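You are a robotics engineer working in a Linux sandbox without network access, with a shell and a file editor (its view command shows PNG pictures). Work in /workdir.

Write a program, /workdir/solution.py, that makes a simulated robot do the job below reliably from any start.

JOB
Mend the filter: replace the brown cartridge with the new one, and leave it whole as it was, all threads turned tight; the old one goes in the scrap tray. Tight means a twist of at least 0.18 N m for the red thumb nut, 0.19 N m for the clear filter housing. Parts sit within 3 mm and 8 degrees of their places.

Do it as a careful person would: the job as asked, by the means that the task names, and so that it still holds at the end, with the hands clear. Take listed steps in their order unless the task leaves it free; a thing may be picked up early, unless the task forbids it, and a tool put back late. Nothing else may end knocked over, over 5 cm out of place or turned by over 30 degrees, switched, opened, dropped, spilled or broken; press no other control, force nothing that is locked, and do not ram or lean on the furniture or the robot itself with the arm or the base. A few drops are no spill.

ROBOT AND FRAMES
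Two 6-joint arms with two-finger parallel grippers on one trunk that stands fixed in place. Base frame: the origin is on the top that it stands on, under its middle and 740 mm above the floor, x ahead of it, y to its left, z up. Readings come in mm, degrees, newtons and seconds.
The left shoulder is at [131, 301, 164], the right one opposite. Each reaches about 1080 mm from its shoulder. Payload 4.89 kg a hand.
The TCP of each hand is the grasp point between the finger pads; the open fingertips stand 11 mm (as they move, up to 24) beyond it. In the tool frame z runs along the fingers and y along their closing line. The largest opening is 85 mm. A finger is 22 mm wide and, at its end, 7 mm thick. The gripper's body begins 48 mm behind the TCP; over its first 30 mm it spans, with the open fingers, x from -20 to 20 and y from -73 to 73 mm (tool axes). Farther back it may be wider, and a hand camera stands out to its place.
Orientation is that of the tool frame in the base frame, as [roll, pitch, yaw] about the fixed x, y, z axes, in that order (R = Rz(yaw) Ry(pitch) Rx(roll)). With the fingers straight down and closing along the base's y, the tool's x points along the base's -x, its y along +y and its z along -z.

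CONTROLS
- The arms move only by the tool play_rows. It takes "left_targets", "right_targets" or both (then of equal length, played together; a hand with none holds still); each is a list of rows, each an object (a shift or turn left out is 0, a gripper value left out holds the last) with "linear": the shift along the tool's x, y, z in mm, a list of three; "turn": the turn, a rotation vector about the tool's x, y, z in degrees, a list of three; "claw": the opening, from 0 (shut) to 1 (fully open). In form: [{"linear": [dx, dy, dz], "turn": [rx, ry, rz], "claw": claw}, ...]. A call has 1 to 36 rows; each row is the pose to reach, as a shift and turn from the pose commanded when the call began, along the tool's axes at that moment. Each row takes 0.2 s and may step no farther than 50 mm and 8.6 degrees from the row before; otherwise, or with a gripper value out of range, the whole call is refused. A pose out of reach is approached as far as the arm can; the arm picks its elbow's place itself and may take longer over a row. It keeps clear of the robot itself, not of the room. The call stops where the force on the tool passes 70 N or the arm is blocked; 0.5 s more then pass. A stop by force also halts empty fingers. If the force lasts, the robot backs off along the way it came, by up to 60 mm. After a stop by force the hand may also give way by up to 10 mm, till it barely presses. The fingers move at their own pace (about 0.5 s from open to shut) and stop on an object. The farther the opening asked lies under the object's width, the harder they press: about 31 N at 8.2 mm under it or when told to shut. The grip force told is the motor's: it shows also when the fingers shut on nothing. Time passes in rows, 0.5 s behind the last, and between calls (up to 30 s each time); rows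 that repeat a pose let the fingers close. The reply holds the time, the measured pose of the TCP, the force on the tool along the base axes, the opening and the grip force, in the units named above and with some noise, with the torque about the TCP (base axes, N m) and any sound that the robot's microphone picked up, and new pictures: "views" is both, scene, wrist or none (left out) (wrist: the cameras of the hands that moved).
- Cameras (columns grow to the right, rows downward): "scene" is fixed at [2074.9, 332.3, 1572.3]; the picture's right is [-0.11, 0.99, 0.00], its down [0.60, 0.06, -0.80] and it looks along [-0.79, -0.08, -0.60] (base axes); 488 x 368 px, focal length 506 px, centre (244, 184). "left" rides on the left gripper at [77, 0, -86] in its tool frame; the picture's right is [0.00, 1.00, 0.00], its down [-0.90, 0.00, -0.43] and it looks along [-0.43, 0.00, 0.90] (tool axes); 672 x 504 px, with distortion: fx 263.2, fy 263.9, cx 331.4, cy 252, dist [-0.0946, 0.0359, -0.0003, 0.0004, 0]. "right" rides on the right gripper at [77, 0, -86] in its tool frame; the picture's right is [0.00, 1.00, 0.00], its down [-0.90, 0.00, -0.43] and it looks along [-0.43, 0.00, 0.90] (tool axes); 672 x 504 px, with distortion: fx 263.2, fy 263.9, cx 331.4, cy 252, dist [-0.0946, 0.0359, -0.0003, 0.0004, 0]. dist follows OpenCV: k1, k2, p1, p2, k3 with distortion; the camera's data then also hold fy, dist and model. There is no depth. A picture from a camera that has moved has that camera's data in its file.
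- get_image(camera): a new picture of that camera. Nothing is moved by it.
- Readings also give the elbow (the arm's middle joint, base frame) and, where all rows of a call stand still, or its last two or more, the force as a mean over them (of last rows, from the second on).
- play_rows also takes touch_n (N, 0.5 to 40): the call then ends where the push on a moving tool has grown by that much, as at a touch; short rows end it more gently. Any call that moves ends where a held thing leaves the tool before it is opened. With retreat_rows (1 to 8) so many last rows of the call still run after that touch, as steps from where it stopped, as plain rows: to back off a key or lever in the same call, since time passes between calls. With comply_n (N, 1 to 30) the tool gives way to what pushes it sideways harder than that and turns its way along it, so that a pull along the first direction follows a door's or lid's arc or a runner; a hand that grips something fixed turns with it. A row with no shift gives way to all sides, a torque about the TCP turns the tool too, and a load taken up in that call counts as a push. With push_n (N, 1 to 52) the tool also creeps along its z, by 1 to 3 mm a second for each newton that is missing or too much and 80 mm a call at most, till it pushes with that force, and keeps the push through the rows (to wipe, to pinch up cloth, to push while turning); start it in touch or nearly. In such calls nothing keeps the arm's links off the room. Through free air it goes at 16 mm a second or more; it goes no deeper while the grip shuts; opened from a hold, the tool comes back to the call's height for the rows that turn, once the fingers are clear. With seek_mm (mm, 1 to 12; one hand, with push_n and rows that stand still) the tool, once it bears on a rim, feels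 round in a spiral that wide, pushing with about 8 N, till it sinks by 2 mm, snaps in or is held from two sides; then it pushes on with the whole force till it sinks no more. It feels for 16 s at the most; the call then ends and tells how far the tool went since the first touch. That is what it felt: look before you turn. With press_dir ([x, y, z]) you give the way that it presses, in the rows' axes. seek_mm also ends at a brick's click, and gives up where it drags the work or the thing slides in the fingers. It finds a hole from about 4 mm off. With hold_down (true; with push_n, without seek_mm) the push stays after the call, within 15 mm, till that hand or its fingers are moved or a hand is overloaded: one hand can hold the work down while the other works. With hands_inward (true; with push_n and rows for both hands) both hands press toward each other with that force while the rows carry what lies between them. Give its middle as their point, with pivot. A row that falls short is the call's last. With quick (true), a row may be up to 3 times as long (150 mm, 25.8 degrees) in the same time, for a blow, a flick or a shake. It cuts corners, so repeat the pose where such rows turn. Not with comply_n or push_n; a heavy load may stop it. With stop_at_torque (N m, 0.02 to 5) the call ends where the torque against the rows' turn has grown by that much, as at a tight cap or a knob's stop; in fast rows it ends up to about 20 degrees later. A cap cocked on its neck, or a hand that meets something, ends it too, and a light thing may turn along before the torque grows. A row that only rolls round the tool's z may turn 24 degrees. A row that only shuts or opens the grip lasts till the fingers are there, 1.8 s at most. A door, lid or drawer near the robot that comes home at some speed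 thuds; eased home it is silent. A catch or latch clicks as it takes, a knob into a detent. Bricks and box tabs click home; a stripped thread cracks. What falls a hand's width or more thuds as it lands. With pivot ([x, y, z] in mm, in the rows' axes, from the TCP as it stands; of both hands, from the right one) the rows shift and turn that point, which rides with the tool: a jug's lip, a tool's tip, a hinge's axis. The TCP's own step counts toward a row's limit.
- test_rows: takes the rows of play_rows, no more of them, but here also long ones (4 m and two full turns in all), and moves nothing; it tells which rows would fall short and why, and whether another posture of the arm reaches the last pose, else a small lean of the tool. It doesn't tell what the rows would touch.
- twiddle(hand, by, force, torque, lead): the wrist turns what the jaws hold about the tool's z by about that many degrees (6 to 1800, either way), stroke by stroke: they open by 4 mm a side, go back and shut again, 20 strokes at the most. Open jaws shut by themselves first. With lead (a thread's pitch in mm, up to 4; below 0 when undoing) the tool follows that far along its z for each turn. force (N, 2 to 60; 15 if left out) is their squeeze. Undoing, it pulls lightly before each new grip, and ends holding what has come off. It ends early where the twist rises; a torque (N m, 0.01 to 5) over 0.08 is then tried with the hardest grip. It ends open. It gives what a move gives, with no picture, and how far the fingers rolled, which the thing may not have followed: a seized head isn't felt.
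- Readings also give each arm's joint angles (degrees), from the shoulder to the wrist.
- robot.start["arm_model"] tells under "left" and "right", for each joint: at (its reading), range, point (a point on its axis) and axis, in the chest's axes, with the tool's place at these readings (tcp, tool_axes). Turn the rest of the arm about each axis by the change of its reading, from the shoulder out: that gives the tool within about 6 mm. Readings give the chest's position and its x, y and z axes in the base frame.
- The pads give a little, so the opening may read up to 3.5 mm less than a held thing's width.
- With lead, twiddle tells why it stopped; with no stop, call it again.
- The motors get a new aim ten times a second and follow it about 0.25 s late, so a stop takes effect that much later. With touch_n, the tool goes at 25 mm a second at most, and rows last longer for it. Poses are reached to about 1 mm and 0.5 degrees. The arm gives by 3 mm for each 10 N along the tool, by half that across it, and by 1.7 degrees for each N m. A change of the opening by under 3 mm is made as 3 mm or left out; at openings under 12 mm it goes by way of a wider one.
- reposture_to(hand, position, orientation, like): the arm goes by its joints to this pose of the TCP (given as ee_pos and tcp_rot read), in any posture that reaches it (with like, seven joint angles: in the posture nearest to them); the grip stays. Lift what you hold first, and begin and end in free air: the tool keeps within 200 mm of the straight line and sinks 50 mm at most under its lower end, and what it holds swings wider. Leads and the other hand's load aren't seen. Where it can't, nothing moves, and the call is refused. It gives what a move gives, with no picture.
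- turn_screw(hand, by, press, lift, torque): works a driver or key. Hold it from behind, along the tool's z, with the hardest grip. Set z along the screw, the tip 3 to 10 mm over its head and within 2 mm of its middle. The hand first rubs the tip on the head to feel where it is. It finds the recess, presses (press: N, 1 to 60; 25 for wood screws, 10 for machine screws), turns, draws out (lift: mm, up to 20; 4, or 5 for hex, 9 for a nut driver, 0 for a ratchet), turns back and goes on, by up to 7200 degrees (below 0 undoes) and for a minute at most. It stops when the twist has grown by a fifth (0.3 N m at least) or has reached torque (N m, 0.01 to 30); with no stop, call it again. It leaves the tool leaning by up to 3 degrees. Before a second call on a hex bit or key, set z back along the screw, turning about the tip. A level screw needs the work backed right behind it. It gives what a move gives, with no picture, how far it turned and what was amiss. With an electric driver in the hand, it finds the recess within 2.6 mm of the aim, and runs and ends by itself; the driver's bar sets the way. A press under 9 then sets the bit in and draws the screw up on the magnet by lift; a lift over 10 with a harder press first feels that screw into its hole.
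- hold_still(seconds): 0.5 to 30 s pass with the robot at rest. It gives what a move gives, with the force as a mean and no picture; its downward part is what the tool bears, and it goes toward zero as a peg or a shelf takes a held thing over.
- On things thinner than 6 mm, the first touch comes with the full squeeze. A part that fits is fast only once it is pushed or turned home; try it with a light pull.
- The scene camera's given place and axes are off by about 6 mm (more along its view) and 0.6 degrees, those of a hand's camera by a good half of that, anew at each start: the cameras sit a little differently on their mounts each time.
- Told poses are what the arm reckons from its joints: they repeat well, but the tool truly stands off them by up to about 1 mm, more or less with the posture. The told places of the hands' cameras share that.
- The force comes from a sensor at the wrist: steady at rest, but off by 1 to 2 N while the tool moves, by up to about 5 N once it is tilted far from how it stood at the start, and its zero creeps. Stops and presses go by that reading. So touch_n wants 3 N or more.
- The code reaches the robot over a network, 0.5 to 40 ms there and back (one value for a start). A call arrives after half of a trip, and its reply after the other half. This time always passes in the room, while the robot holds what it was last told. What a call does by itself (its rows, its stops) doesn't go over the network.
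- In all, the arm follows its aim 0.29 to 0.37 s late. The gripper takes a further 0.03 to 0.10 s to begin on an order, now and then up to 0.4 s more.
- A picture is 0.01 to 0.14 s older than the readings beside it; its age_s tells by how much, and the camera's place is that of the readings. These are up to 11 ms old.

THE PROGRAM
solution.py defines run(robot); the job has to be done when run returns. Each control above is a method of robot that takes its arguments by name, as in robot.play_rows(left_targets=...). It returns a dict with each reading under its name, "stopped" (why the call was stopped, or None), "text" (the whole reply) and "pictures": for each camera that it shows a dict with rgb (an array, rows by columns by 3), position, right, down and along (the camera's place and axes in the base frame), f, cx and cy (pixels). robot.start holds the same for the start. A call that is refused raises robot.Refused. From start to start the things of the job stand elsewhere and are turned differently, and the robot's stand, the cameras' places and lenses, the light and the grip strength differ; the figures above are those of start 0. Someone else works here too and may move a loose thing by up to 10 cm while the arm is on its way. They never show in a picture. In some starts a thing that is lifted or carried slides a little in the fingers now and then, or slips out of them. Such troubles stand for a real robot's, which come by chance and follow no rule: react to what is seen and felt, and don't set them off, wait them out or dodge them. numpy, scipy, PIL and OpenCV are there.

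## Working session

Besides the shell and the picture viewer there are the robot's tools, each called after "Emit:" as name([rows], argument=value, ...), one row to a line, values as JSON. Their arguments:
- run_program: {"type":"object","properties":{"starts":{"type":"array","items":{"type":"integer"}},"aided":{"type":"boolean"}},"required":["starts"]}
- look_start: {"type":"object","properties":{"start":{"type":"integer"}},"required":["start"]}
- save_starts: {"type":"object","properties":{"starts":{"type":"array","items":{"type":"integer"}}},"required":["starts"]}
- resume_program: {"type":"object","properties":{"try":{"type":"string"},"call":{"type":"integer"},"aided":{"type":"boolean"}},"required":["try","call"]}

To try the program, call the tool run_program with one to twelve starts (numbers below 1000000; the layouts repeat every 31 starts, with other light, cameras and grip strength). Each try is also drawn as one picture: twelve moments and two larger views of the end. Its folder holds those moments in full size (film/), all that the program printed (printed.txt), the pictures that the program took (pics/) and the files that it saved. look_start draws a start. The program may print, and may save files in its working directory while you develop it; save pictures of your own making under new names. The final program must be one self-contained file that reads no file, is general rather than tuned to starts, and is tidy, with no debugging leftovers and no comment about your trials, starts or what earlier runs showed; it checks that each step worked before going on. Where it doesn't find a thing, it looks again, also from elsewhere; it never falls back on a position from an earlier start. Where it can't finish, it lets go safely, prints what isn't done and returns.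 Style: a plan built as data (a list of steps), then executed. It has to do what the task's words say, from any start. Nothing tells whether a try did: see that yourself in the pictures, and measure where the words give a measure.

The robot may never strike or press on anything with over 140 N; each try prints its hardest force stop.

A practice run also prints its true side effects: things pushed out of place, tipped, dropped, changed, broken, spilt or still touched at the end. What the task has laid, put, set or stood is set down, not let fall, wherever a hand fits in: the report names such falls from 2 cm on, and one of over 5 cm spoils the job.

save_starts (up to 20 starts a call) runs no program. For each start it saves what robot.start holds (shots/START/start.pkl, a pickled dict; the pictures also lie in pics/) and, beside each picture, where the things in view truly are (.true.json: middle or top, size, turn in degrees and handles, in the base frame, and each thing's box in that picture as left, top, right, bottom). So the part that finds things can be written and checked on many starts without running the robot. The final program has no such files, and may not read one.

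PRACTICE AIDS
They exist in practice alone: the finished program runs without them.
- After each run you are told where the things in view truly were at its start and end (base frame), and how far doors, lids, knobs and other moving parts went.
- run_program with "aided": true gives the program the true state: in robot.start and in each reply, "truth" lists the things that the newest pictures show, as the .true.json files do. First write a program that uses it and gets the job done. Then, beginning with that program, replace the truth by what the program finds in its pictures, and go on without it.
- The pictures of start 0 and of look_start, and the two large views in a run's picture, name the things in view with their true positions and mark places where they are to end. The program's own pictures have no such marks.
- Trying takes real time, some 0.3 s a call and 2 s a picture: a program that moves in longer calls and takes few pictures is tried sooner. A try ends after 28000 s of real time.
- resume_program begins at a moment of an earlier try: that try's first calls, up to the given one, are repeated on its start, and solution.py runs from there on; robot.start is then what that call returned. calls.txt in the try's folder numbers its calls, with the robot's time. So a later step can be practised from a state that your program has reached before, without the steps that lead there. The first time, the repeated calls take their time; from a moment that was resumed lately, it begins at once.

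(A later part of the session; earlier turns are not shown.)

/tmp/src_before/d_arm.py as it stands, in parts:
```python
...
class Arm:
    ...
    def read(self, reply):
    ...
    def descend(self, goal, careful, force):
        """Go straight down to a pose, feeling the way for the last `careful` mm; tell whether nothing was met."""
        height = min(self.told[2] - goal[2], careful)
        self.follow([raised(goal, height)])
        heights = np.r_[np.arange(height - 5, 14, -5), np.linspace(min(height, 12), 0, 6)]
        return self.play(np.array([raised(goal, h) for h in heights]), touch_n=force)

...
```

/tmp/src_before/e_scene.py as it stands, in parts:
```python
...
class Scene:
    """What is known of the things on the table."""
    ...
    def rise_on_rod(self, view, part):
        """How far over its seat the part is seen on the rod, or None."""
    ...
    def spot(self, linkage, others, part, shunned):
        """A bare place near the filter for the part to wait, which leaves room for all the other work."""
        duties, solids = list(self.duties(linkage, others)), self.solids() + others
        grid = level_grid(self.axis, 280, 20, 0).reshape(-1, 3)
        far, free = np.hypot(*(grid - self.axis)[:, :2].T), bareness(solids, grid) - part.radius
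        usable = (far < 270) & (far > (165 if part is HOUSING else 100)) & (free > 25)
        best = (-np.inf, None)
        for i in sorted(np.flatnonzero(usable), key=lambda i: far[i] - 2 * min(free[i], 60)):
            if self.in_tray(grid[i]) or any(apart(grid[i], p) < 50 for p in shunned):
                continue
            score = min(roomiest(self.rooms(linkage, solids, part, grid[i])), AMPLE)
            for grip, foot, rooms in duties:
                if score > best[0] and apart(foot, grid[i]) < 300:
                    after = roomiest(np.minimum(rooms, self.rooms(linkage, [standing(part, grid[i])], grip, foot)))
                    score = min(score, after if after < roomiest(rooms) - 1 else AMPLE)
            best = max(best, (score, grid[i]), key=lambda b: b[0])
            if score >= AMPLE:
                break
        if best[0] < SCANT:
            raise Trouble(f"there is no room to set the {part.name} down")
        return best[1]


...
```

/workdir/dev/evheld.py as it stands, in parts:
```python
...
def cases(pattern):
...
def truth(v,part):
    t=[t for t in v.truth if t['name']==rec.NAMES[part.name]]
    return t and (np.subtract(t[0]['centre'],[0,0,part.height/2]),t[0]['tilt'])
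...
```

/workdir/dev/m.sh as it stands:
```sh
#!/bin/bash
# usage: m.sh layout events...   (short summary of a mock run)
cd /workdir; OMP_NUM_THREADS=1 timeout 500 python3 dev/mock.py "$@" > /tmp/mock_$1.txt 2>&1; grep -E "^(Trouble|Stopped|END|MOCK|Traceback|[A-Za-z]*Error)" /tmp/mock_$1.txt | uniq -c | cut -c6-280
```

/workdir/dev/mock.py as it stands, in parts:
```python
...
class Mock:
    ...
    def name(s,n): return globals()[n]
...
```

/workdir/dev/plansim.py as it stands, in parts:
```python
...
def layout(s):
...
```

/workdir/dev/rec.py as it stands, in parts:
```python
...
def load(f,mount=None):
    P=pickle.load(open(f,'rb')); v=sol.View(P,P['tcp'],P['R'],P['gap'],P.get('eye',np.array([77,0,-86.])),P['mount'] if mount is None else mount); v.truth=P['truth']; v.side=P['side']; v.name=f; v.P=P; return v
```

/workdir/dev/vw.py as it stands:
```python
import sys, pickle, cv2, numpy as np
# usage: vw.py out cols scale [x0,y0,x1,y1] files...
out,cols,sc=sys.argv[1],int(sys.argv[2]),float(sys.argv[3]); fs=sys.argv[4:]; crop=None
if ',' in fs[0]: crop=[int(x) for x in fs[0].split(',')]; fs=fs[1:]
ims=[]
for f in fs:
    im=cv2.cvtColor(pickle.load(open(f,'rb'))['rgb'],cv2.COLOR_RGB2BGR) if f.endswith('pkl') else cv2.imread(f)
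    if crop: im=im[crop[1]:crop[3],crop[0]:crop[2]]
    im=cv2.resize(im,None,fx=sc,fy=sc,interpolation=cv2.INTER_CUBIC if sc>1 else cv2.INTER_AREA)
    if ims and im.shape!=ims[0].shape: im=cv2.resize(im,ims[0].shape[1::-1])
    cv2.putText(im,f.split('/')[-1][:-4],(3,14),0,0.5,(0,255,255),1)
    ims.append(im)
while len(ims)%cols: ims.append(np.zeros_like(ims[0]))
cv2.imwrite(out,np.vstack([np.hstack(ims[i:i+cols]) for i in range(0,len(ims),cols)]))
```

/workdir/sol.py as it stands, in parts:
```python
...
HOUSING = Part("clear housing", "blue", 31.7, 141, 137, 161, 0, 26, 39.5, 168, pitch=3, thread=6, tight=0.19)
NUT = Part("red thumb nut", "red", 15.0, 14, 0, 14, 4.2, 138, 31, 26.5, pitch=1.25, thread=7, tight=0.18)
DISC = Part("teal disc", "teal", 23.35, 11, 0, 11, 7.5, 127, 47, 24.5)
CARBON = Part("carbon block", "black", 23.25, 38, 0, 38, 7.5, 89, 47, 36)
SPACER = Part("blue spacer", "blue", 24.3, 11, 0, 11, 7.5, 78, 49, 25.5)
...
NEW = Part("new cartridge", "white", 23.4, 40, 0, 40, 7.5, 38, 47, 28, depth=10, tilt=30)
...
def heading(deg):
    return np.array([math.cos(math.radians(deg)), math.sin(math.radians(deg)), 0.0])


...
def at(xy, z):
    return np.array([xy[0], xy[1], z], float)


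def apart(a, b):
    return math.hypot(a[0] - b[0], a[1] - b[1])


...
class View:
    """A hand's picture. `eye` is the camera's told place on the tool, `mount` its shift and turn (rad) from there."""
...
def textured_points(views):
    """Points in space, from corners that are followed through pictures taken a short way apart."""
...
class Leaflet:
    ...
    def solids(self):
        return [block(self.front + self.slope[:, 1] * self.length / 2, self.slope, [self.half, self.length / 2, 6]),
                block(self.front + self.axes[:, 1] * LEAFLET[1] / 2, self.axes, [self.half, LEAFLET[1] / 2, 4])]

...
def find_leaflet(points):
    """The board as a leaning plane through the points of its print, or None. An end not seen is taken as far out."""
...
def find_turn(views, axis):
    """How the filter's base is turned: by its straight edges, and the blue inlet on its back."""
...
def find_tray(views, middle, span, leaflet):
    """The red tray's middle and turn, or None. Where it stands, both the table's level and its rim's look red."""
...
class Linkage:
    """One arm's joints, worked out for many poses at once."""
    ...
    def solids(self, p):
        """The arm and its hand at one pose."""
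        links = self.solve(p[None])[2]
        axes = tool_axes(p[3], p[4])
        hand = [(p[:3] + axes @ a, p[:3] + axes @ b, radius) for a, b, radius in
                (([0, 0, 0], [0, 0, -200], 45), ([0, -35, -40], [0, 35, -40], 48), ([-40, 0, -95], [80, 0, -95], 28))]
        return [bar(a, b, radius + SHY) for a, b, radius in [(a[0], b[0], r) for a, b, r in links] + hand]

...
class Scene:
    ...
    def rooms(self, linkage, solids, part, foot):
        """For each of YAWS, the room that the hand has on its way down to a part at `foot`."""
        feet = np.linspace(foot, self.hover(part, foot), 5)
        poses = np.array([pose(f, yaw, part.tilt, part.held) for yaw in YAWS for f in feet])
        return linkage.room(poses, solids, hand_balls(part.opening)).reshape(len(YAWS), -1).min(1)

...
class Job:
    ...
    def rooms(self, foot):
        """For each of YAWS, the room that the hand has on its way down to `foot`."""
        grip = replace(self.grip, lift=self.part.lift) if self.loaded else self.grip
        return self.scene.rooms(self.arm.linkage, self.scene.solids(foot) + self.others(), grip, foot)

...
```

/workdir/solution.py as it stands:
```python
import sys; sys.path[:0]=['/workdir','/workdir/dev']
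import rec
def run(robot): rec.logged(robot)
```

```bash
cd /workdir; python3 - <<'E'
def sub(f,a,b):
    s=open(f).read(); assert s.count(a)==1,(f,a,s.count(a)); open(f,'w').write(s.replace(a,b))
sub('src/d_arm.py',"np.r_[np.arange(height - 5, 14, -5), np.linspace(min(height, 12), 0, 6)]","np.r_[np.arange(height - 5, 16, -5), np.linspace(min(height, 14), 0, 7)]")
f='src/e_scene.py'
sub(f,'''        best = (-np.inf, None)
        for i in sorted(np.flatnonzero(usable), key=lambda i: far[i] - 2 * min(free[i], 60)):
''','''        toward_edge = np.maximum((grid - self.axis) @ heading(self.turn - 90) - 130, 0)
        best = (-np.inf, None)
        for i in sorted(np.flatnonzero(usable), key=lambda i: far[i] - 2 * min(free[i], 60) + toward_edge[i]):
''')
E
python3 dev/build.py
cat > /tmp/ev3.py <<'E'
import sys; sys.path[:0]=['/workdir','/workdir/dev']
from evheld import *
res={}
for kind,f,part,axis in cases('runs/020_*'):
    if kind!='rod': continue
    v=rec.load(f); t=truth(v,part); S=Scene(); S.axis=axis
    if not t: continue
    on=apart(t[0],axis)<4 and t[1]<5 and abs(t[0][2]-part.seat)<10
    r=S.rise_on_rod(v,part)
    res.setdefault((part.name,on),[]).append(np.nan if r is None else r-(t[0][2]-part.seat))
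for k,e in sorted(res.items()): print(k,np.array(e))
E
(OMP_NUM_THREADS=1 python3 /tmp/ev3.py > /tmp/ev3.txt 2>&1 &) ; dev/m.sh 3; cat /tmp/ev3.txt
```

```text
 1 END ['3'] t 617 pics 53 cpu 119 least room [33.3, 281, [106.0, -154.0, 206.0, 40.0, 0.0]] rise [-0.11, -0.07] [[0, 0, 26], [0, 0, 138], [0, 0, 127], [0, 0, 89], [0, 0, 78], [265, 195, 4], [0, 0, 38]]
('blue spacer', np.True_) [-0.1 -0.7 -0.2 -0.4 -0.2 -0.2 -0.9 -0.5 -0.4 -0.8]
('carbon block', np.True_) [0.6 0.4 0.5 6.6 0.7 0.4 1.3 0.3 0.3 0.7 0.1 5.  0.4]
('clear housing', np.True_) [-0.9 -0.8 -0.7 -1.2 -1.3 -1.6 -1.  -0.3 -1.3]
('new cartridge', np.True_) [ 0.3  1.   1.3 -0.8 -0.2 -1.8 -0.6 -1.4 -0.3 -1.1]
('red thumb nut', np.True_) [-0.2  0.4  0.4 -0.1  0.1 -0.5 -0.5  0.3 -0.1]
('teal disc', np.True_) [ 0.  -0.1 -0.1 -0.3 -0.6 -0.8 -0.6 -0.1 -0.5]
```

```bash
cd /workdir; cp sol.py solution.py; mkdir -p keep; cp sol.py keep/sol_v1.py
```

```text
(no output)
```

Emit:
run_program(starts=[233,234,238,239,240,242,243,244,245,246,247])

```text
start 233: the program ran to its end; ended at 569 s after 343 calls; force stops 0; side effects: none; picture: runs/021_start233/film.png
truly, at the start (base frame, mm): new cartridge middle [164.0, -149.0, 20.0], turned 84.0 degrees; blue spacer ring middle [85.0, -85.0, 83.0], turned 45.0 degrees; black carbon block middle [85.0, -85.0, 108.0], turned 45.0 degrees; teal pressure disc middle [85.0, -85.0, 132.0], turned 45.0 degrees; clear filter housing middle [85.0, -85.0, 107.0], turned 45.0 degrees; brown cartridge middle [85.0, -85.0, 58.0], turned 45.0 degrees; filter scrap top [270.0, 196.0, 4.0], turned 30.0 degrees
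truly, at the end (base frame, mm): new cartridge middle [164.0, -149.0, 20.0], turned 84.0 degrees; blue spacer ring middle [86.0, -85.0, 84.0], turned 45.0 degrees; black carbon block middle [266.0, -185.0, 19.0], turned 25.0 degrees; teal pressure disc middle [-15.0, 135.0, 6.0], turned 55.0 degrees; red thumb nut middle [85.0, 135.0, 7.0], turned 115.0 degrees; clear filter housing middle [265.0, -44.0, 81.0], turned 124.0 degrees; brown cartridge middle [85.0, -85.0, 58.0], turned 45.0 degrees; filter scrap top [270.0, 196.0, 4.0], turned 30.0 degrees
Done: look round
Done: choose the working arm
Done: measure the filter
Done: unscrew the housing and set it aside
Done: measure the nut
Done: unscrew the nut and set it aside
Done: set the disc aside
Done: set the carbon block aside
Trouble: the hand has no free way with the blue spacer.
Trouble: the hand has no free way with the blue spacer.
Trouble: the hand has no free way with the blue spacer.
Trouble: the hand has no free way with the blue spacer.
Trouble: the hand has no free way with the blue spacer.
Trouble: the hand has no free way with the blue spacer.
Stopped: it did not work in 6 attempts.
Not done: set the spacer aside; put the brown cartridge in the scrap tray; put the new cartridge on; put the spacer back; put the carbon block back; put the disc back; screw the nut on tight; screw the housing on tight; take the hand away.

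start 234: the program ran to its end; ended at 876 s after 448 calls; force stops 0; side effects: none; picture: runs/021_start234/film.png
truly, at the start (base frame, mm): new cartridge middle [112.0, 218.0, 20.0], turned 130.0 degrees; blue spacer ring middle [230.0, 100.0, 83.0], turned -90.0 degrees; black carbon block middle [230.0, 100.0, 108.0], turned -90.0 degrees; teal pressure disc middle [230.0, 100.0, 132.0], turned -90.0 degrees; red thumb nut middle [230.0, 100.0, 145.0], turned -90.0 degrees; clear filter housing middle [230.0, 100.0, 107.0], turned -90.0 degrees; brown cartridge middle [230.0, 100.0, 58.0], turned -90.0 degrees; leaflet middle [447.0, 390.0, 133.0], turned -97.0 degrees
truly, at the end (base frame, mm): new cartridge middle [230.0, 100.0, 58.0], turned -150.0 degrees; blue spacer ring middle [230.0, 100.0, 83.0], turned -60.0 degrees; black carbon block middle [230.0, 99.0, 108.0], turned -80.0 degrees; teal pressure disc middle [230.0, 99.0, 132.0], turned 90.0 degrees; red thumb nut middle [230.0, 100.0, 145.0], turned -166.0 degrees; clear filter housing middle [230.0, 100.0, 107.0], turned -85.0 degrees; brown cartridge middle [167.0, -145.0, 24.0], turned 110.0 degrees; filter scrap top [167.0, -145.0, 4.0], turned -101.0 degrees
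Done: look round
Done: choose the working arm
Done: measure the filter
Done: unscrew the housing and set it aside
Done: measure the nut
Done: unscrew the nut and set it aside
Done: set the disc aside
Done: set the carbon block aside
Done: set the spacer aside
Done: put the brown cartridge in the scrap tray
Done: put the new cartridge on
Done: put the spacer back
Done: put the carbon block back
Done: put the disc back
Done: screw the nut on tight
Done: screw the housing on tight
Done: take the hand away

start 238: the program ran to its end; ended at 883 s after 451 calls; force stops 0; side effects: none; picture: runs/021_start238/film.png
truly, at the start (base frame, mm): new cartridge middle [194.0, -121.0, 20.0], turned -112.0 degrees; blue spacer ring middle [191.0, 92.0, 83.0], turned 45.0 degrees; black carbon block middle [191.0, 92.0, 108.0], turned 45.0 degrees; teal pressure disc middle [191.0, 92.0, 132.0], turned 45.0 degrees; red thumb nut middle [191.0, 92.0, 145.0], turned 45.0 degrees; clear filter housing middle [191.0, 92.0, 107.0], turned 45.0 degrees; brown cartridge middle [191.0, 92.0, 58.0], turned 45.0 degrees; filter scrap top [479.0, 288.0, 4.0], turned 9.0 degrees; scrap tray middle [479.0, 288.0, 18.0], turned 9.0 degrees
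truly, at the end (base frame, mm): new cartridge middle [191.0, 92.0, 58.0], turned 147.0 degrees; blue spacer ring middle [191.0, 92.0, 83.0], turned 35.0 degrees; black carbon block middle [191.0, 92.0, 108.0], turned 35.0 degrees; teal pressure disc middle [191.0, 92.0, 132.0], turned 75.0 degrees; red thumb nut middle [191.0, 92.0, 145.0], turned -132.0 degrees; clear filter housing middle [191.0, 92.0, 107.0], turned -137.0 degrees; brown cartridge middle [478.0, 289.0, 24.0], turned 55.0 degrees; filter scrap top [479.0, 288.0, 4.0], turned 9.0 degrees
Done: look round
Done: choose the working arm
Done: measure the filter
Done: unscrew the housing and set it aside
Done: measure the nut
Done: unscrew the nut and set it aside
Done: set the disc aside
Done: set the carbon block aside
Done: set the spacer aside
Done: put the brown cartridge in the scrap tray
Done: put the new cartridge on
Done: put the spacer back
Done: put the carbon block back
Done: put the disc back
Done: screw the nut on tight
Done: screw the housing on tight
Done: take the hand away

start 239: the program ran to its end; ended at 889 s after 438 calls; force stops 0; side effects: none; picture: runs/021_start239/film.png
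truly, at the start (base frame, mm): new cartridge middle [191.0, 275.0, 20.0], turned -173.0 degrees; blue spacer ring middle [230.0, 100.0, 83.0], turned -90.0 degrees; black carbon block middle [230.0, 100.0, 108.0], turned -90.0 degrees; teal pressure disc middle [230.0, 100.0, 132.0], turned -90.0 degrees; red thumb nut middle [230.0, 100.0, 145.0], turned -90.0 degrees; clear filter housing middle [230.0, 100.0, 107.0], turned -90.0 degrees; brown cartridge middle [230.0, 100.0, 58.0], turned -90.0 degrees; leaflet middle [514.0, 436.0, 133.0], turned -74.0 degrees
truly, at the end (base frame, mm): new cartridge middle [230.0, 100.0, 58.0], turned -93.0 degrees; blue spacer ring middle [230.0, 100.0, 83.0], turned 51.0 degrees; black carbon block middle [230.0, 99.0, 108.0], turned -31.0 degrees; teal pressure disc middle [230.0, 100.0, 132.0], turned -110.0 degrees; clear filter housing middle [230.0, 100.0, 107.0], turned -79.0 degrees; brown cartridge middle [110.0, -184.0, 24.0], turned -151.0 degrees; filter scrap top [108.0, -184.0, 4.0], turned -61.0 degrees
Done: look round
Done: choose the working arm
Done: measure the filter
Done: unscrew the housing and set it aside
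Done: measure the nut
Done: unscrew the nut and set it aside
Done: set the disc aside
Done: set the carbon block aside
Done: set the spacer aside
Done: put the brown cartridge in the scrap tray
Done: put the new cartridge on
Done: put the spacer back
Done: put the carbon block back
Done: put the disc back
Done: screw the nut on tight
Done: screw the housing on tight
Done: take the hand away

start 240: the program ran to its end; ended at 891 s after 471 calls; force stops 0; side effects: none; picture: runs/021_start240/film.png
truly, at the start (base frame, mm): new cartridge middle [-2.0, -222.0, 20.0], turned -58.0 degrees; blue spacer ring middle [120.0, -120.0, 83.0], turned 45.0 degrees; black carbon block middle [120.0, -120.0, 108.0], turned 45.0 degrees; teal pressure disc middle [120.0, -120.0, 132.0], turned 45.0 degrees; clear filter housing middle [120.0, -120.0, 107.0], turned 45.0 degrees; brown cartridge middle [120.0, -120.0, 58.0], turned 45.0 degrees; filter scrap top [307.0, 195.0, 4.0], turned 20.0 degrees
truly, at the end (base frame, mm): new cartridge middle [121.0, -120.0, 58.0], turned 172.0 degrees; blue spacer ring middle [121.0, -121.0, 83.0], turned 85.0 degrees; black carbon block middle [121.0, -120.0, 108.0], turned -125.0 degrees; teal pressure disc middle [121.0, -120.0, 132.0], turned 46.0 degrees; clear filter housing middle [120.0, -120.0, 107.0], turned -135.0 degrees; brown cartridge middle [307.0, 191.0, 24.0], turned 85.0 degrees; filter scrap top [307.0, 195.0, 4.0], turned 20.0 degrees
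Done: look round
Done: choose the working arm
Done: measure the filter
Done: unscrew the housing and set it aside
Done: measure the nut
Done: unscrew the nut and set it aside
Done: set the disc aside
Done: set the carbon block aside
Done: set the spacer aside
Done: put the brown cartridge in the scrap tray
Done: put the new cartridge on
Done: put the spacer back
Done: put the carbon block back
Done: put the disc back
Done: screw the nut on tight
Done: screw the housing on tight
Done: take the hand away

start 242: the program ran to its end; ended at 907 s after 457 calls; force stops 0; side effects: none; picture: runs/021_start242/film.png
truly, at the start (base frame, mm): new cartridge middle [243.0, 42.0, 20.0], turned -49.0 degrees; black carbon block middle [130.0, 100.0, 108.0], turned -90.0 degrees; teal pressure disc middle [130.0, 100.0, 132.0], turned -90.0 degrees; clear filter housing middle [130.0, 100.0, 107.0], turned -90.0 degrees; brown cartridge middle [130.0, 100.0, 58.0], turned -90.0 degrees; filter scrap top [179.0, -115.0, 4.0], turned -98.0 degrees; leaflet middle [390.0, 349.0, 133.0], turned -85.0 degrees
truly, at the end (base frame, mm): new cartridge middle [130.0, 100.0, 58.0], turned 60.0 degrees; blue spacer ring middle [130.0, 99.0, 83.0], turned -99.0 degrees; black carbon block middle [130.0, 99.0, 108.0], turned -90.0 degrees; teal pressure disc middle [131.0, 99.0, 132.0], turned -20.0 degrees; clear filter housing middle [130.0, 100.0, 107.0], turned 97.0 degrees; brown cartridge middle [180.0, -113.0, 24.0], turned 160.0 degrees; filter scrap top [179.0, -115.0, 4.0], turned -98.0 degrees
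Done: look round
Done: choose the working arm
Done: measure the filter
Done: unscrew the housing and set it aside
Done: measure the nut
Done: unscrew the nut and set it aside
Done: set the disc aside
Done: set the carbon block aside
Done: set the spacer aside
Done: put the brown cartridge in the scrap tray
Done: put the new cartridge on
Done: put the spacer back
Done: put the carbon block back
Done: put the disc back
Done: screw the nut on tight
Done: screw the housing on tight
Done: take the hand away

start 243: the program ran to its end; ended at 889 s after 449 calls; force stops 0; side effects: none; picture: runs/021_start243/film.png
truly, at the start (base frame, mm): new cartridge middle [300.0, -77.0, 20.0], turned -74.0 degrees; blue spacer ring middle [191.0, 92.0, 83.0], turned 45.0 degrees; black carbon block middle [191.0, 92.0, 108.0], turned 45.0 degrees; teal pressure disc middle [191.0, 92.0, 132.0], turned 45.0 degrees; clear filter housing middle [191.0, 92.0, 107.0], turned 45.0 degrees; brown cartridge middle [191.0, 92.0, 58.0], turned 45.0 degrees; filter scrap top [310.0, 352.0, 4.0], turned 67.0 degrees
truly, at the end (base frame, mm): new cartridge middle [191.0, 92.0, 58.0], turned -84.0 degrees; blue spacer ring middle [191.0, 92.0, 83.0], turned 35.0 degrees; black carbon block middle [191.0, 92.0, 108.0], turned 45.0 degrees; teal pressure disc middle [192.0, 92.0, 132.0], turned -17.0 degrees; clear filter housing middle [191.0, 92.0, 107.0], turned -139.0 degrees; brown cartridge middle [306.0, 352.0, 24.0], turned 95.0 degrees; filter scrap top [310.0, 352.0, 4.0], turned 67.0 degrees
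Done: look round
Done: choose the working arm
Done: measure the filter
Done: unscrew the housing and set it aside
Done: measure the nut
Done: unscrew the nut and set it aside
Done: set the disc aside
Done: set the carbon block aside
Done: set the spacer aside
Done: put the brown cartridge in the scrap tray
Done: put the new cartridge on
Done: put the spacer back
Done: put the carbon block back
Done: put the disc back
Done: screw the nut on tight
Done: screw the housing on tight
Done: take the hand away

start 244: the program ran to its end; ended at 933 s after 453 calls; force stops 0; side effects: none; picture: runs/021_start244/film.png
truly, at the start (base frame, mm): new cartridge middle [117.0, 177.0, 20.0], turned -103.0 degrees; blue spacer ring middle [230.0, 0.0, 83.0], turned -90.0 degrees; black carbon block middle [230.0, 0.0, 108.0], turned -90.0 degrees; teal pressure disc middle [230.0, 0.0, 132.0], turned -90.0 degrees; red thumb nut middle [230.0, 0.0, 145.0], turned -90.0 degrees; clear filter housing middle [230.0, 0.0, 107.0], turned -90.0 degrees; brown cartridge middle [230.0, 0.0, 58.0], turned -90.0 degrees; leaflet middle [474.0, 315.0, 133.0], turned -102.0 degrees
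truly, at the end (base frame, mm): new cartridge middle [230.0, 0.0, 58.0], turned -14.0 degrees; blue spacer ring middle [230.0, 0.0, 83.0], turned -101.0 degrees; black carbon block middle [231.0, -1.0, 108.0], turned -98.0 degrees; teal pressure disc middle [230.0, -1.0, 132.0], turned -85.0 degrees; red thumb nut middle [230.0, 0.0, 145.0], turned 114.0 degrees; clear filter housing middle [230.0, 0.0, 107.0], turned -79.0 degrees; brown cartridge middle [139.0, -213.0, 24.0], turned 179.0 degrees; filter scrap top [136.0, -211.0, 4.0], turned -92.0 degrees
Done: look round
Done: choose the working arm
Done: measure the filter
Done: unscrew the housing and set it aside
Done: measure the nut
Done: unscrew the nut and set it aside
Done: set the disc aside
Done: set the carbon block aside
Done: set the spacer aside
Done: put the brown cartridge in the scrap tray
Done: put the new cartridge on
Done: put the spacer back
Done: put the carbon block back
Trouble: the fingers did not close on the teal disc.
Done: put the disc back
Done: screw the nut on tight
Done: screw the housing on tight
Done: take the hand away

start 245: the program ran to its end; ended at 872 s after 441 calls; force stops 0; side effects: none; picture: runs/021_start245/film.png
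truly, at the start (base frame, mm): new cartridge middle [397.0, -49.0, 20.0], turned -25.0 degrees; blue spacer ring middle [262.0, -21.0, 83.0], turned 135.0 degrees; black carbon block middle [262.0, -21.0, 108.0], turned 135.0 degrees; teal pressure disc middle [262.0, -21.0, 132.0], turned 135.0 degrees; red thumb nut middle [262.0, -21.0, 145.0], turned 135.0 degrees; clear filter housing middle [262.0, -21.0, 107.0], turned 135.0 degrees; brown cartridge middle [262.0, -21.0, 58.0], turned 135.0 degrees; filter scrap top [171.0, 217.0, 4.0], turned 123.0 degrees; leaflet middle [276.0, -372.0, 133.0], turned 127.0 degrees
truly, at the end (base frame, mm): new cartridge middle [262.0, -22.0, 58.0], turned -35.0 degrees; blue spacer ring middle [262.0, -22.0, 83.0], turned 135.0 degrees; black carbon block middle [261.0, -21.0, 108.0], turned 125.0 degrees; teal pressure disc middle [262.0, -22.0, 132.0], turned 134.0 degrees; red thumb nut middle [262.0, -21.0, 145.0], turned 3.0 degrees; clear filter housing middle [262.0, -21.0, 107.0], turned 144.0 degrees; brown cartridge middle [175.0, 217.0, 24.0], turned -165.0 degrees; filter scrap top [171.0, 217.0, 4.0], turned 123.0 degrees
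Done: look round
Done: choose the working arm
Done: measure the filter
Done: unscrew the housing and set it aside
Done: measure the nut
Done: unscrew the nut and set it aside
Done: set the disc aside
Done: set the carbon block aside
Done: set the spacer aside
Done: put the brown cartridge in the scrap tray
Done: put the new cartridge on
Done: put the spacer back
Done: put the carbon block back
Done: put the disc back
Done: screw the nut on tight
Done: screw the housing on tight
Done: take the hand away

start 246: the program ran to its end; ended at 1457 s after 685 calls; force stops 0; side effects: none; picture: runs/021_start246/film.png
truly, at the start (base frame, mm): new cartridge middle [86.0, 173.0, 20.0], turned -140.0 degrees; blue spacer ring middle [230.0, 0.0, 83.0], turned -90.0 degrees; black carbon block middle [230.0, 0.0, 108.0], turned -90.0 degrees; teal pressure disc middle [230.0, 0.0, 132.0], turned -90.0 degrees; red thumb nut middle [230.0, 0.0, 145.0], turned -90.0 degrees; clear filter housing middle [230.0, 0.0, 107.0], turned -90.0 degrees; brown cartridge middle [230.0, 0.0, 58.0], turned -90.0 degrees; filter scrap top [138.0, -197.0, 4.0], turned -88.0 degrees; leaflet middle [463.0, 328.0, 133.0], turned -82.0 degrees
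truly, at the end (base frame, mm): new cartridge middle [230.0, 0.0, 58.0], turned -41.0 degrees; blue spacer ring middle [230.0, 0.0, 83.0], turned -61.0 degrees; black carbon block middle [230.0, -1.0, 108.0], turned -40.0 degrees; teal pressure disc middle [230.0, 0.0, 132.0], turned -110.0 degrees; red thumb nut middle [230.0, 0.0, 145.0], turned 74.0 degrees; clear filter housing middle [230.0, 0.0, 107.0], turned 97.0 degrees; brown cartridge middle [142.0, -200.0, 24.0], turned 100.0 degrees; filter scrap top [138.0, -197.0, 4.0], turned -88.0 degrees
Done: look round
Done: choose the working arm
Done: measure the filter
Done: unscrew the housing and set it aside
Done: measure the nut
Done: unscrew the nut and set it aside
Done: set the disc aside
Done: set the carbon block aside
Done: set the spacer aside
Trouble: the scrap tray is not to be seen.
Trouble: the scrap tray is not to be seen.
Trouble: the scrap tray is not to be seen.
Trouble: the scrap tray is not to be seen.
Trouble: the scrap tray is not to be seen.
Done: put the brown cartridge in the scrap tray
Done: put the new cartridge on
Done: put the spacer back
Done: put the carbon block back
Done: put the disc back
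Done: screw the nut on tight
Done: screw the housing on tight
Done: take the hand away

start 247: the program ran to its end; ended at 1203 s after 591 calls; force stops 0; side effects: none; picture: runs/021_start247/film.png
truly, at the start (base frame, mm): new cartridge middle [227.0, 291.0, 20.0], turned -70.0 degrees; blue spacer ring middle [230.0, 100.0, 83.0], turned -90.0 degrees; black carbon block middle [230.0, 100.0, 108.0], turned -90.0 degrees; teal pressure disc middle [230.0, 100.0, 132.0], turned -90.0 degrees; clear filter housing middle [230.0, 100.0, 107.0], turned -90.0 degrees; brown cartridge middle [230.0, 100.0, 58.0], turned -90.0 degrees; filter scrap top [116.0, -162.0, 4.0], turned -80.0 degrees; leaflet middle [509.0, 270.0, 133.0], turned -103.0 degrees
truly, at the end (base frame, mm): new cartridge middle [230.0, 100.0, 58.0], turned -10.0 degrees; blue spacer ring middle [230.0, 100.0, 83.0], turned -59.0 degrees; black carbon block middle [230.0, 100.0, 108.0], turned -49.0 degrees; teal pressure disc middle [230.0, 100.0, 132.0], turned -40.0 degrees; clear filter housing middle [230.0, 100.0, 107.0], turned 175.0 degrees; brown cartridge middle [124.0, -165.0, 24.0], turned 125.0 degrees; filter scrap top [116.0, -162.0, 4.0], turned -80.0 degrees
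Done: look round
Done: choose the working arm
Done: measure the filter
Done: unscrew the housing and set it aside
Done: measure the nut
Done: unscrew the nut and set it aside
Done: set the disc aside
Done: set the carbon block aside
Done: set the spacer aside
Done: put the brown cartridge in the scrap tray
Done: put the new cartridge on
Done: put the spacer back
Done: put the carbon block back
Done: put the disc back
Done: screw the nut on tight
Trouble: the clear housing does not sit in its place.
Trouble: the clear housing does not sit in its place.
Done: screw the housing on tight
Done: take the hand away
```

```bash
cd /workdir; R=runs/021_start233; ls $R $R/pics | head -70 | tr '\n' ' '; cat $R/pics/$(ls $R/pics | grep json | tail -1) | head -c 900; echo; tail -25 $R/calls.txt | cut -c1-200
```

```text
runs/021_start233: calls.txt film film.png pics printed.txt solution.py  runs/021_start233/pics: 000_left.json 000_left.png 000_right.json 000_right.png 000_scene.json 000_scene.png 002_left.json 002_left.png 004_left.json 004_left.png 007_left.json 007_left.png 009_left.json 009_left.png 011_left.json 011_left.png 014_left.json 014_left.png 016_right.json 016_right.png 018_right.json 018_right.png 021_right.json 021_right.png 023_right.json 023_right.png 025_right.json 025_right.png 028_right.json 028_right.png 037_left.json 037_left.png 040_left.json 040_left.png 042_left.json 042_left.png 044_left.json 044_left.png 047_left.json 047_left.png 049_left.json 049_left.png 051_left.json 051_left.png 129_left.json 129_left.png 135_left.json 135_left.png 137_left.json 137_left.png 139_left.json 139_left.png 143_left.json 143_left.png 146_left.json 146_left.png 325_left.json 325_left.png 331_left.json 331_left.png 341_left.json {"position": [129.4, -58.6, 363.7], "right":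 [0.4993, -0.8664, -0.0043], "down": [-0.8509, -0.4913, 0.1859], "along": [-0.1633, -0.0892, -0.9826], "f": 263.2, "cx": 331.4, "cy": 252.0, "fy": 263.9, "dist": [-0.0946, 0.0359, -0.0003, 0.0004, 0], "model": "radial", "age_s": 0.04}
319 540.2 s play_rows
320 540.2 s get_image
321 542.3 s play_rows
322 543.1 s play_rows
323 546.0 s play_rows
324 546.0 s get_image
325 548.7 s play_rows
326 549.5 s play_rows
327 550.5 s play_rows
328 550.6 s get_image
329 552.9 s play_rows
330 553.7 s play_rows
331 554.7 s play_rows
332 554.8 s get_image
333 557.7 s play_rows
334 558.5 s play_rows
335 559.5 s play_rows
336 559.5 s get_image
337 562.0 s play_rows
338 562.8 s play_rows
339 563.9 s play_rows
340 563.9 s get_image
341 566.5 s play_rows
342 567.3 s play_rows
343 569.4 s play_rows
```

View /workdir/runs/021_start233/film.png

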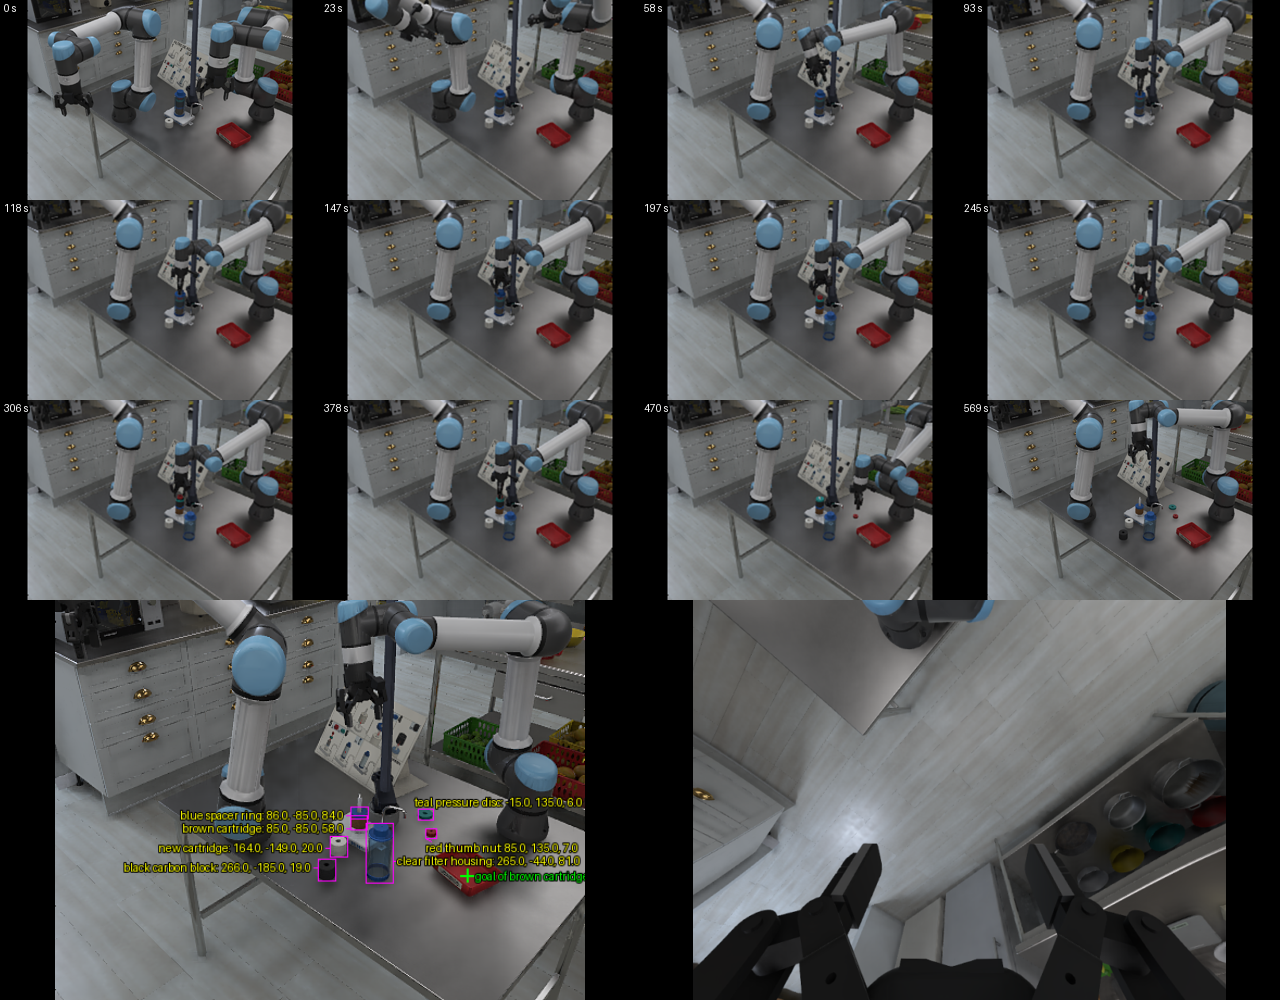

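```bash
cd /workdir; cat dev/plansim.py | head -60; cat > /tmp/p16.py <<'E'
import sys; sys.path[:0]=['/workdir','/workdir/dev']
import rec
from sol import *
from plansim import layout
st,S=layout(16); st['stopped']=None
print(S.axis,S.turn)
for side in('left','right'):
    L=Linkage(st,side)
    for p in (HOUSING,NUT,DISC,CARBON,SPACER,NEW):
        f=at(S.axis,p.seat); r=S.rooms(L,S.solids(f),p,f); print(side,p.name[:8].ljust(8),r.clip(-99,99).round().astype(int))
E
OMP_NUM_THREADS=1 python3 /tmp/p16.py
```

```text
"""offline test of the planner on the true layouts"""
import sys; sys.path[:0]=['/workdir','/workdir/dev']
import pickle, glob, json, numpy as np, time, types
from sol import *
if __name__=="__main__": np.set_printoptions(precision=0,suppress=True,linewidth=200)
LEAF={0:(-208,59,39),1:(-312,-62,44),5:(-290,-150,64),18:(-187,-184,95),26:(-204,106,38)}
def layout(s):
    st=pickle.load(open(f'shots/{s}/start.pkl','rb')); T={}
    for c in ('scene','left','right'):
        for th in json.load(open(f'shots/{s}/pics/000_{c}.true.json'))['things']: T[th['name']]=th
    S=Scene(); h=T['clear filter housing']; S.axis=at(h['centre'],0); S.turn=h['yaw']; A=flat_axes(S.turn)
    for p in (HOUSING,NUT,DISC,CARBON,SPACER,OLD): S.place[p]=at(S.axis,p.seat)
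    S.place[NEW]=at(T['new cartridge']['centre'],0)
    t=T.get('filter scrap'); S.tray=(at(t['top'],0),t['yaw']) if t else (S.axis+A@[280,-80,0],S.turn)
    if 'leaflet' in T: L=(*T['leaflet']['centre'][:2],T['leaflet']['yaw'])
    elif s in LEAF: L=LEAF[s]
    else: L=(*(S.axis+A@[-290,300,0])[:2],S.turn)
    S.leaflet=Leaflet(at(L,0)-96.5*heading(L[2]+90),L[2],225)
    return st,S
def arms(st):
    R=types.SimpleNamespace(start=dict(st,stopped=None)); A=[Arm(R,s) for s in ('left','right')]
    for a in A:
        W=a.linkage.wrist_at(a.linkage.swing(a.told),480,700); a.told=pose(W,180+math.degrees(math.atan2(W[1],W[0]+400)),50,(0,0,-242))
    return A
if __name__=='__main__':
  for s in map(int,sys.argv[1:]):
    t0=time.time(); st,S=layout(s); A=arms(st)
    opts=[(arrange(S,w,i),w,i) for w,i in (A,A[::-1])]
    (sc,way),w,i=max(opts,key=lambda o:o[0][0]); sw=i.linkage.swing(i.told); i.told=way[-1]; others=i.linkage.solids(i.told)
    print(s,w.side,np.array([o[0][0] for o in opts]),'idle swing %.0f->%.0f'%(sw,i.linkage.swing(i.told)),'stroke',np.array(S.stroke(w.linkage,others)),end=' ')
    del S.place[HOUSING]
    for p in (HOUSING,NUT,DISC,CARBON,SPACER):
        S.place.pop(p,None)
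        try: S.place[p]=S.spot(w.linkage,others,p); print((S.place[p]-S.axis)[:2],end='')
        except Trouble as e: print('NOSPOT',end='')
    print(' rooms',np.array([S.rooms(w.linkage,S.solids(f)+others,p,f).max() for p,f in S.duties()]),'%.0fs'%(time.time()-t0))
[ 85. -85.   0.] 45.0
left clear ho [ 55  55  55  55  51  48  49  52  55  55  55  50  38  30  25  25  30  39  51  55  55  55  51  48  49  52  55  55 -99 -99 -99  55  55  55  55  55]
left red thum [ 37  38  38  39  40  42  44  48  49  49  49  44  32  24  19  20  26  36  37  38  38  39  40  42  44  48  49  49 -99 -99 -99  39  37  36  36  36]
left teal dis [ 25  26  26  27  29  32  35  40  45  46  46  40  30  21  17  18  24  24  25  26  26  27  29  32  35  40  45  46 -99 -99 -99  29  25  24  24  24]
left carbon b [ 10   9  10  12  15  19  24  30  34  38  41  34  24  16  13  15  13  10  10   9  10  12  15  19  24  30  34  38 -99 -99 -99  22  17  15  13  10]
left blue spa [  6   6   7   8  11  15  20  26  30  35  36  31  20  12   9   4   2   3   6   6   7   8  11  15  20  26  30  35 -99 -99 -99  16   9   4   2   3]
left new cart [-49 -59 -46 -23   0  11  18  27  31  36  42  35  28  22  18  15   6  -2  -9 -18 -16 -15 -13 -12 -12 -10  -9  -3 -99 -99 -10 -22 -41 -43 -51 -56]
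right clear ho [ 61  62  61  55  51 -99 -99 -99  57  64  63  50  38  30  25  25  30  39  51  62  61  55  51  48  49  52  57  64  64  64  64  62  61  60  60  60]
right red thum [ 37  38  38  39  40 -99 -99 -99  52  54  50  44  32  24  19  20  26  36  37  38  38  39  40  42  44  48  52  54  50  45  41  39  37  36  36  36]
right teal dis [ 25  26  26  27  29 -99 -99 -99  45  51  46  40  30  21  17  18  24  24  25  26  26  27  29  32  35  40  45  51  46  40  34  29  25  24  24  24]
right carbon b [ 10   9  10  12  15 -99 -99 -99  34  38  41  34  24  16  13  15  13  10  10   9  10  12  15  19  24  30  34  38  41  34  28  22  17  15  13  10]
right blue spa [  6   6   7   8  11 -99 -99 -99  30  35  40  31  20  12   9   4   2   3   6   6   7   8  11  15  20  26  30  35  40  32  24  16   9   4   2   3]
right new cart [-11  -7   0   1 -99 -99 -99 -99 -99 -99 -99 -99 -99  22  18  15   6  -2  -9 -18 -16 -15 -13 -12 -12 -10  -9  -3  -3  -3 -10 -22 -41 -43 -24 -13]
```

```bash
cd /workdir; dev/m.sh 16; grep -E "over|spot|arrange" /tmp/mock_16.txt | cut -c1-150 | head -30; R=runs/021_start233; ls $R/pics | grep png | tail -14 | tr '\n' ' '
```

```text
 1 END ['16'] t 627 pics 53 cpu 140 least room [20.2, 43, [85.0, -85.0, 250.0, 40.0, 25.0]] rise [-0.11, -0.07] [[0, 0, 26], [0, 0, 138], [0, 0, 127], [0, 0, 89], [0, 0, 78], [182, 280, 4], [0, 0, 38]]
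    arrange -> (-21.47,([ 388.7 -424.8  608.   155.1    0. ],[ 374.1 -516.6  608.   138.8    0. ],[ 334.5 -600.7  608.   122.5    0. ],[ 272.9 -670.3 
    arrange -> (-22.13,([269.7 167.  608.  153.7   0. ],[348.1 261.8 608.  175.3   0. ],[386.1 378.8 608.  196.9   0. ],[378.5 501.5 608.  218.4   0. 
    spot (distance,distance,distance,distance) housing () -> [265. -45.   0.] 
    over [265. -45.   0.] tilt 0.0 yaw 150 room 64 of 64
    spot (distance,distance,distance,distance) nut () -> [ -15. -225.    0.] 
    over [ -15. -225.    0.] tilt 0.0 yaw 120 room 41 of 50
    over [ 85. -85. 127.] tilt 0.0 yaw 100 room 46 of 46
    spot (distance,distance,distance,distance) disc () -> [ 85. 135.   0.] [4s]
    over [ 85. 135.   0.] tilt 0.0 yaw 90 room 39 of 44
    over [ 85. -85.  89.] tilt 0.0 yaw 100 room 41 of 41
    spot (distance,distance,distance,distance) block () -> [  85. -225.    0.] 
    over [  85. -225.    0.] tilt 0.0 yaw 110 room 35 of 35
    over [ 85. -85.  78.] tilt 0.0 yaw 100 room 36 of 36
    spot (distance,distance,distance,distance) spacer () -> [-35. 135.   0.] [5s]
    over [-35. 135.   0.] tilt 0.0 yaw 60 room 39 of 39
    over [ 85. -85.  38.] tilt 30 yaw 100 room 42 of 42
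    over [267. 195.   4.] tilt 30 yaw 120 room 23 of 23
    over [ 164. -149.    0.] tilt 30 yaw 140 room 34 of 34
    over [ 85. -85.  38.] tilt 30 yaw 100 room 42 of 42
    over [-35.  134.9   0. ] tilt 0.0 yaw 60 room 39 of 39
    over [ 85. -85.  78.] tilt 0.0 yaw 100 room 36 of 36
    over [  85.  -225.1    0. ] tilt 0.0 yaw 120 room 43 of 43
    over [ 85. -85.  89.] tilt 0.0 yaw 100 room 41 of 41
    over [ 85.1 134.9   0. ] tilt 0.0 yaw 90 room 39 of 43
    over [ 85. -85. 127.] tilt 0.0 yaw 80 room 45 of 46
    over [ -15. -225.    0.] tilt 0.0 yaw 70 room 50 of 50
    over [ 85. -85. 145.] tilt 0.0 yaw 80 room 50 of 50
    over [265.5 -45.2   0. ] tilt 0.0 yaw 130 room 64 of 64
    over [ 85. -85.  32.] tilt 0.0 yaw 110 room 51 of 56
139_left.png 143_left.png 146_left.png 325_left.png 331_left.png 341_left.png 347_left.png 358_left.png 363_left.png 367_left.png 371_left.png 375_left.png 380_left.png 384_left.png 
```

```bash
cd /workdir; cat >> dev/rec.py <<'E'
def load_png(f,gap=85.,mount=np.zeros(6)):
    """a View from a run's own picture (no truth)"""
    import json, cv2, os
    P=json.load(open(f[:-3]+'json')); P['rgb']=cv2.cvtColor(cv2.imread(f),cv2.COLOR_BGR2RGB); side=f[:-4].split('_')[-1]
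    A=np.stack([P[k] for k in('right','down','along')],1); a=np.radians(25.3); T=np.array([[0,1,0],[-np.cos(a),0,-np.sin(a)],[-np.sin(a),0,np.cos(a)]]).T
    R=A@T.T; eye=np.array([77,0,-86.]); v=sol.View(P,np.array(P['position'])-R@eye,R,gap,eye,mount); v.name=f; v.n=int(os.path.basename(f)[:3]); v.side=side; return v
E
cat > /tmp/r233.py <<'E'
import sys,glob; sys.path[:0]=['/workdir','/workdir/dev']
import rec
from sol import *
fs=sorted(glob.glob('runs/021_start233/pics/*.png'))[3:]
V=[rec.load_png(f) for f in fs[:12]]
pts=np.concatenate([textured_points(V[i:i+3]) for i in range(0,12,3)])
L=find_leaflet(pts); print(L.front,L.axes[:,0],L.half)
W=[rec.load_png(f,70) for f in fs[12:19]]
views=[v for i,v in enumerate(V) if i%3!=1]
print(find_turn(views,at((85,-85),0)),find_turn(views+W,at((85,-85),0)),find_tray(views+W,at((85,-85),0),500,L))
for f in fs[19:]:
    v=rec.load_png(f); print(f[-12:],v.tcp,'yaw %.0f'%math.degrees(math.atan2(v.tool[0,1],-v.tool[1,1])),'tilt %.0f'%math.degrees(math.atan2(v.tool[2,0],-v.tool[2,2])))
from plansim import layout
st,S=layout(16); print(S.leaflet.front,S.leaflet.axes[:,0],S.leaflet.half,S.tray)
E
OMP_NUM_THREADS=1 python3 /tmp/r233.py
```

```text
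[-26.4  43.2   0. ] [-0.8  0.6  0. ] 228.70340162255135
44 44 (array([270., 200.,   0.]), 30)
129_left.png [264.1 -44.7 239.2] yaw 100 tilt -0
135_left.png [264.6 -44.2 240. ] yaw 100 tilt -0
137_left.png [ 84.4 -85.7 201. ] yaw 80 tilt -0
139_left.png [ 84.3 -85.4 181.4] yaw 80 tilt -0
143_left.png [ 84.5 -85.2 181.4] yaw 20 tilt -0
146_left.png [ 83.4 -84.5 201.6] yaw 20 tilt 0
325_left.png [ 84.1 135.7  97.3] yaw 90 tilt -0
331_left.png [ 84.3 135.7  97.9] yaw 90 tilt -0
341_left.png [-16.2 135.6  95.4] yaw 60 tilt -0
347_left.png [-15.8 134.7  96.7] yaw 60 tilt -0
358_left.png [ 263.7 -185.2  106.9] yaw 30 tilt -0
363_left.png [ 264.8 -184.4  110.9] yaw 30 tilt -0
367_left.png [ 83.1 -84.2 260.6] yaw 30 tilt 15
371_left.png [ 83.1 -84.7 260.9] yaw 30 tilt 15
375_left.png [ 84.3 -84.8 260.7] yaw 30 tilt 15
380_left.png [ 84.2 -84.8 260.8] yaw 30 tilt 15
384_left.png [ 83.4 -84.6 261.1] yaw 30 tilt 15
[-264.  -146.2    0. ] [0.7 0.7 0. ] 225 (array([270., 196.,   0.]), 30.0)
```

```bash
cd /workdir; R=runs/021_start233/pics; python3 dev/vw.py dev/z.png 2 0.9 $R/002_left.png $R/009_left.png $R/016_right.png $R/023_right.png
cat > /tmp/r233b.py <<'E'
import sys,glob; sys.path[:0]=['/workdir','/workdir/dev']
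import rec
from sol import *
fs=sorted(glob.glob('runs/021_start233/pics/*.png'))[3:]
V=[rec.load_png(f) for f in fs[:12]]
im=np.full((800,800,3),255,np.uint8)
for i in range(0,12,3):
    p=textured_points(V[i:i+3]); p=p[(p[:,2]>15)&(p[:,2]<275)]; print(len(p))
    for q in p: cv2.circle(im,(int(400-q[1]*.6),int(400-q[0]*.6)),2,(int(255-q[2]*.9),60*i//3,int(q[2]*.9)),-1)
cv2.imwrite('dev/y.png',im)
E
OMP_NUM_THREADS=1 python3 /tmp/r233b.py
```

```text
32
91
0
73
```

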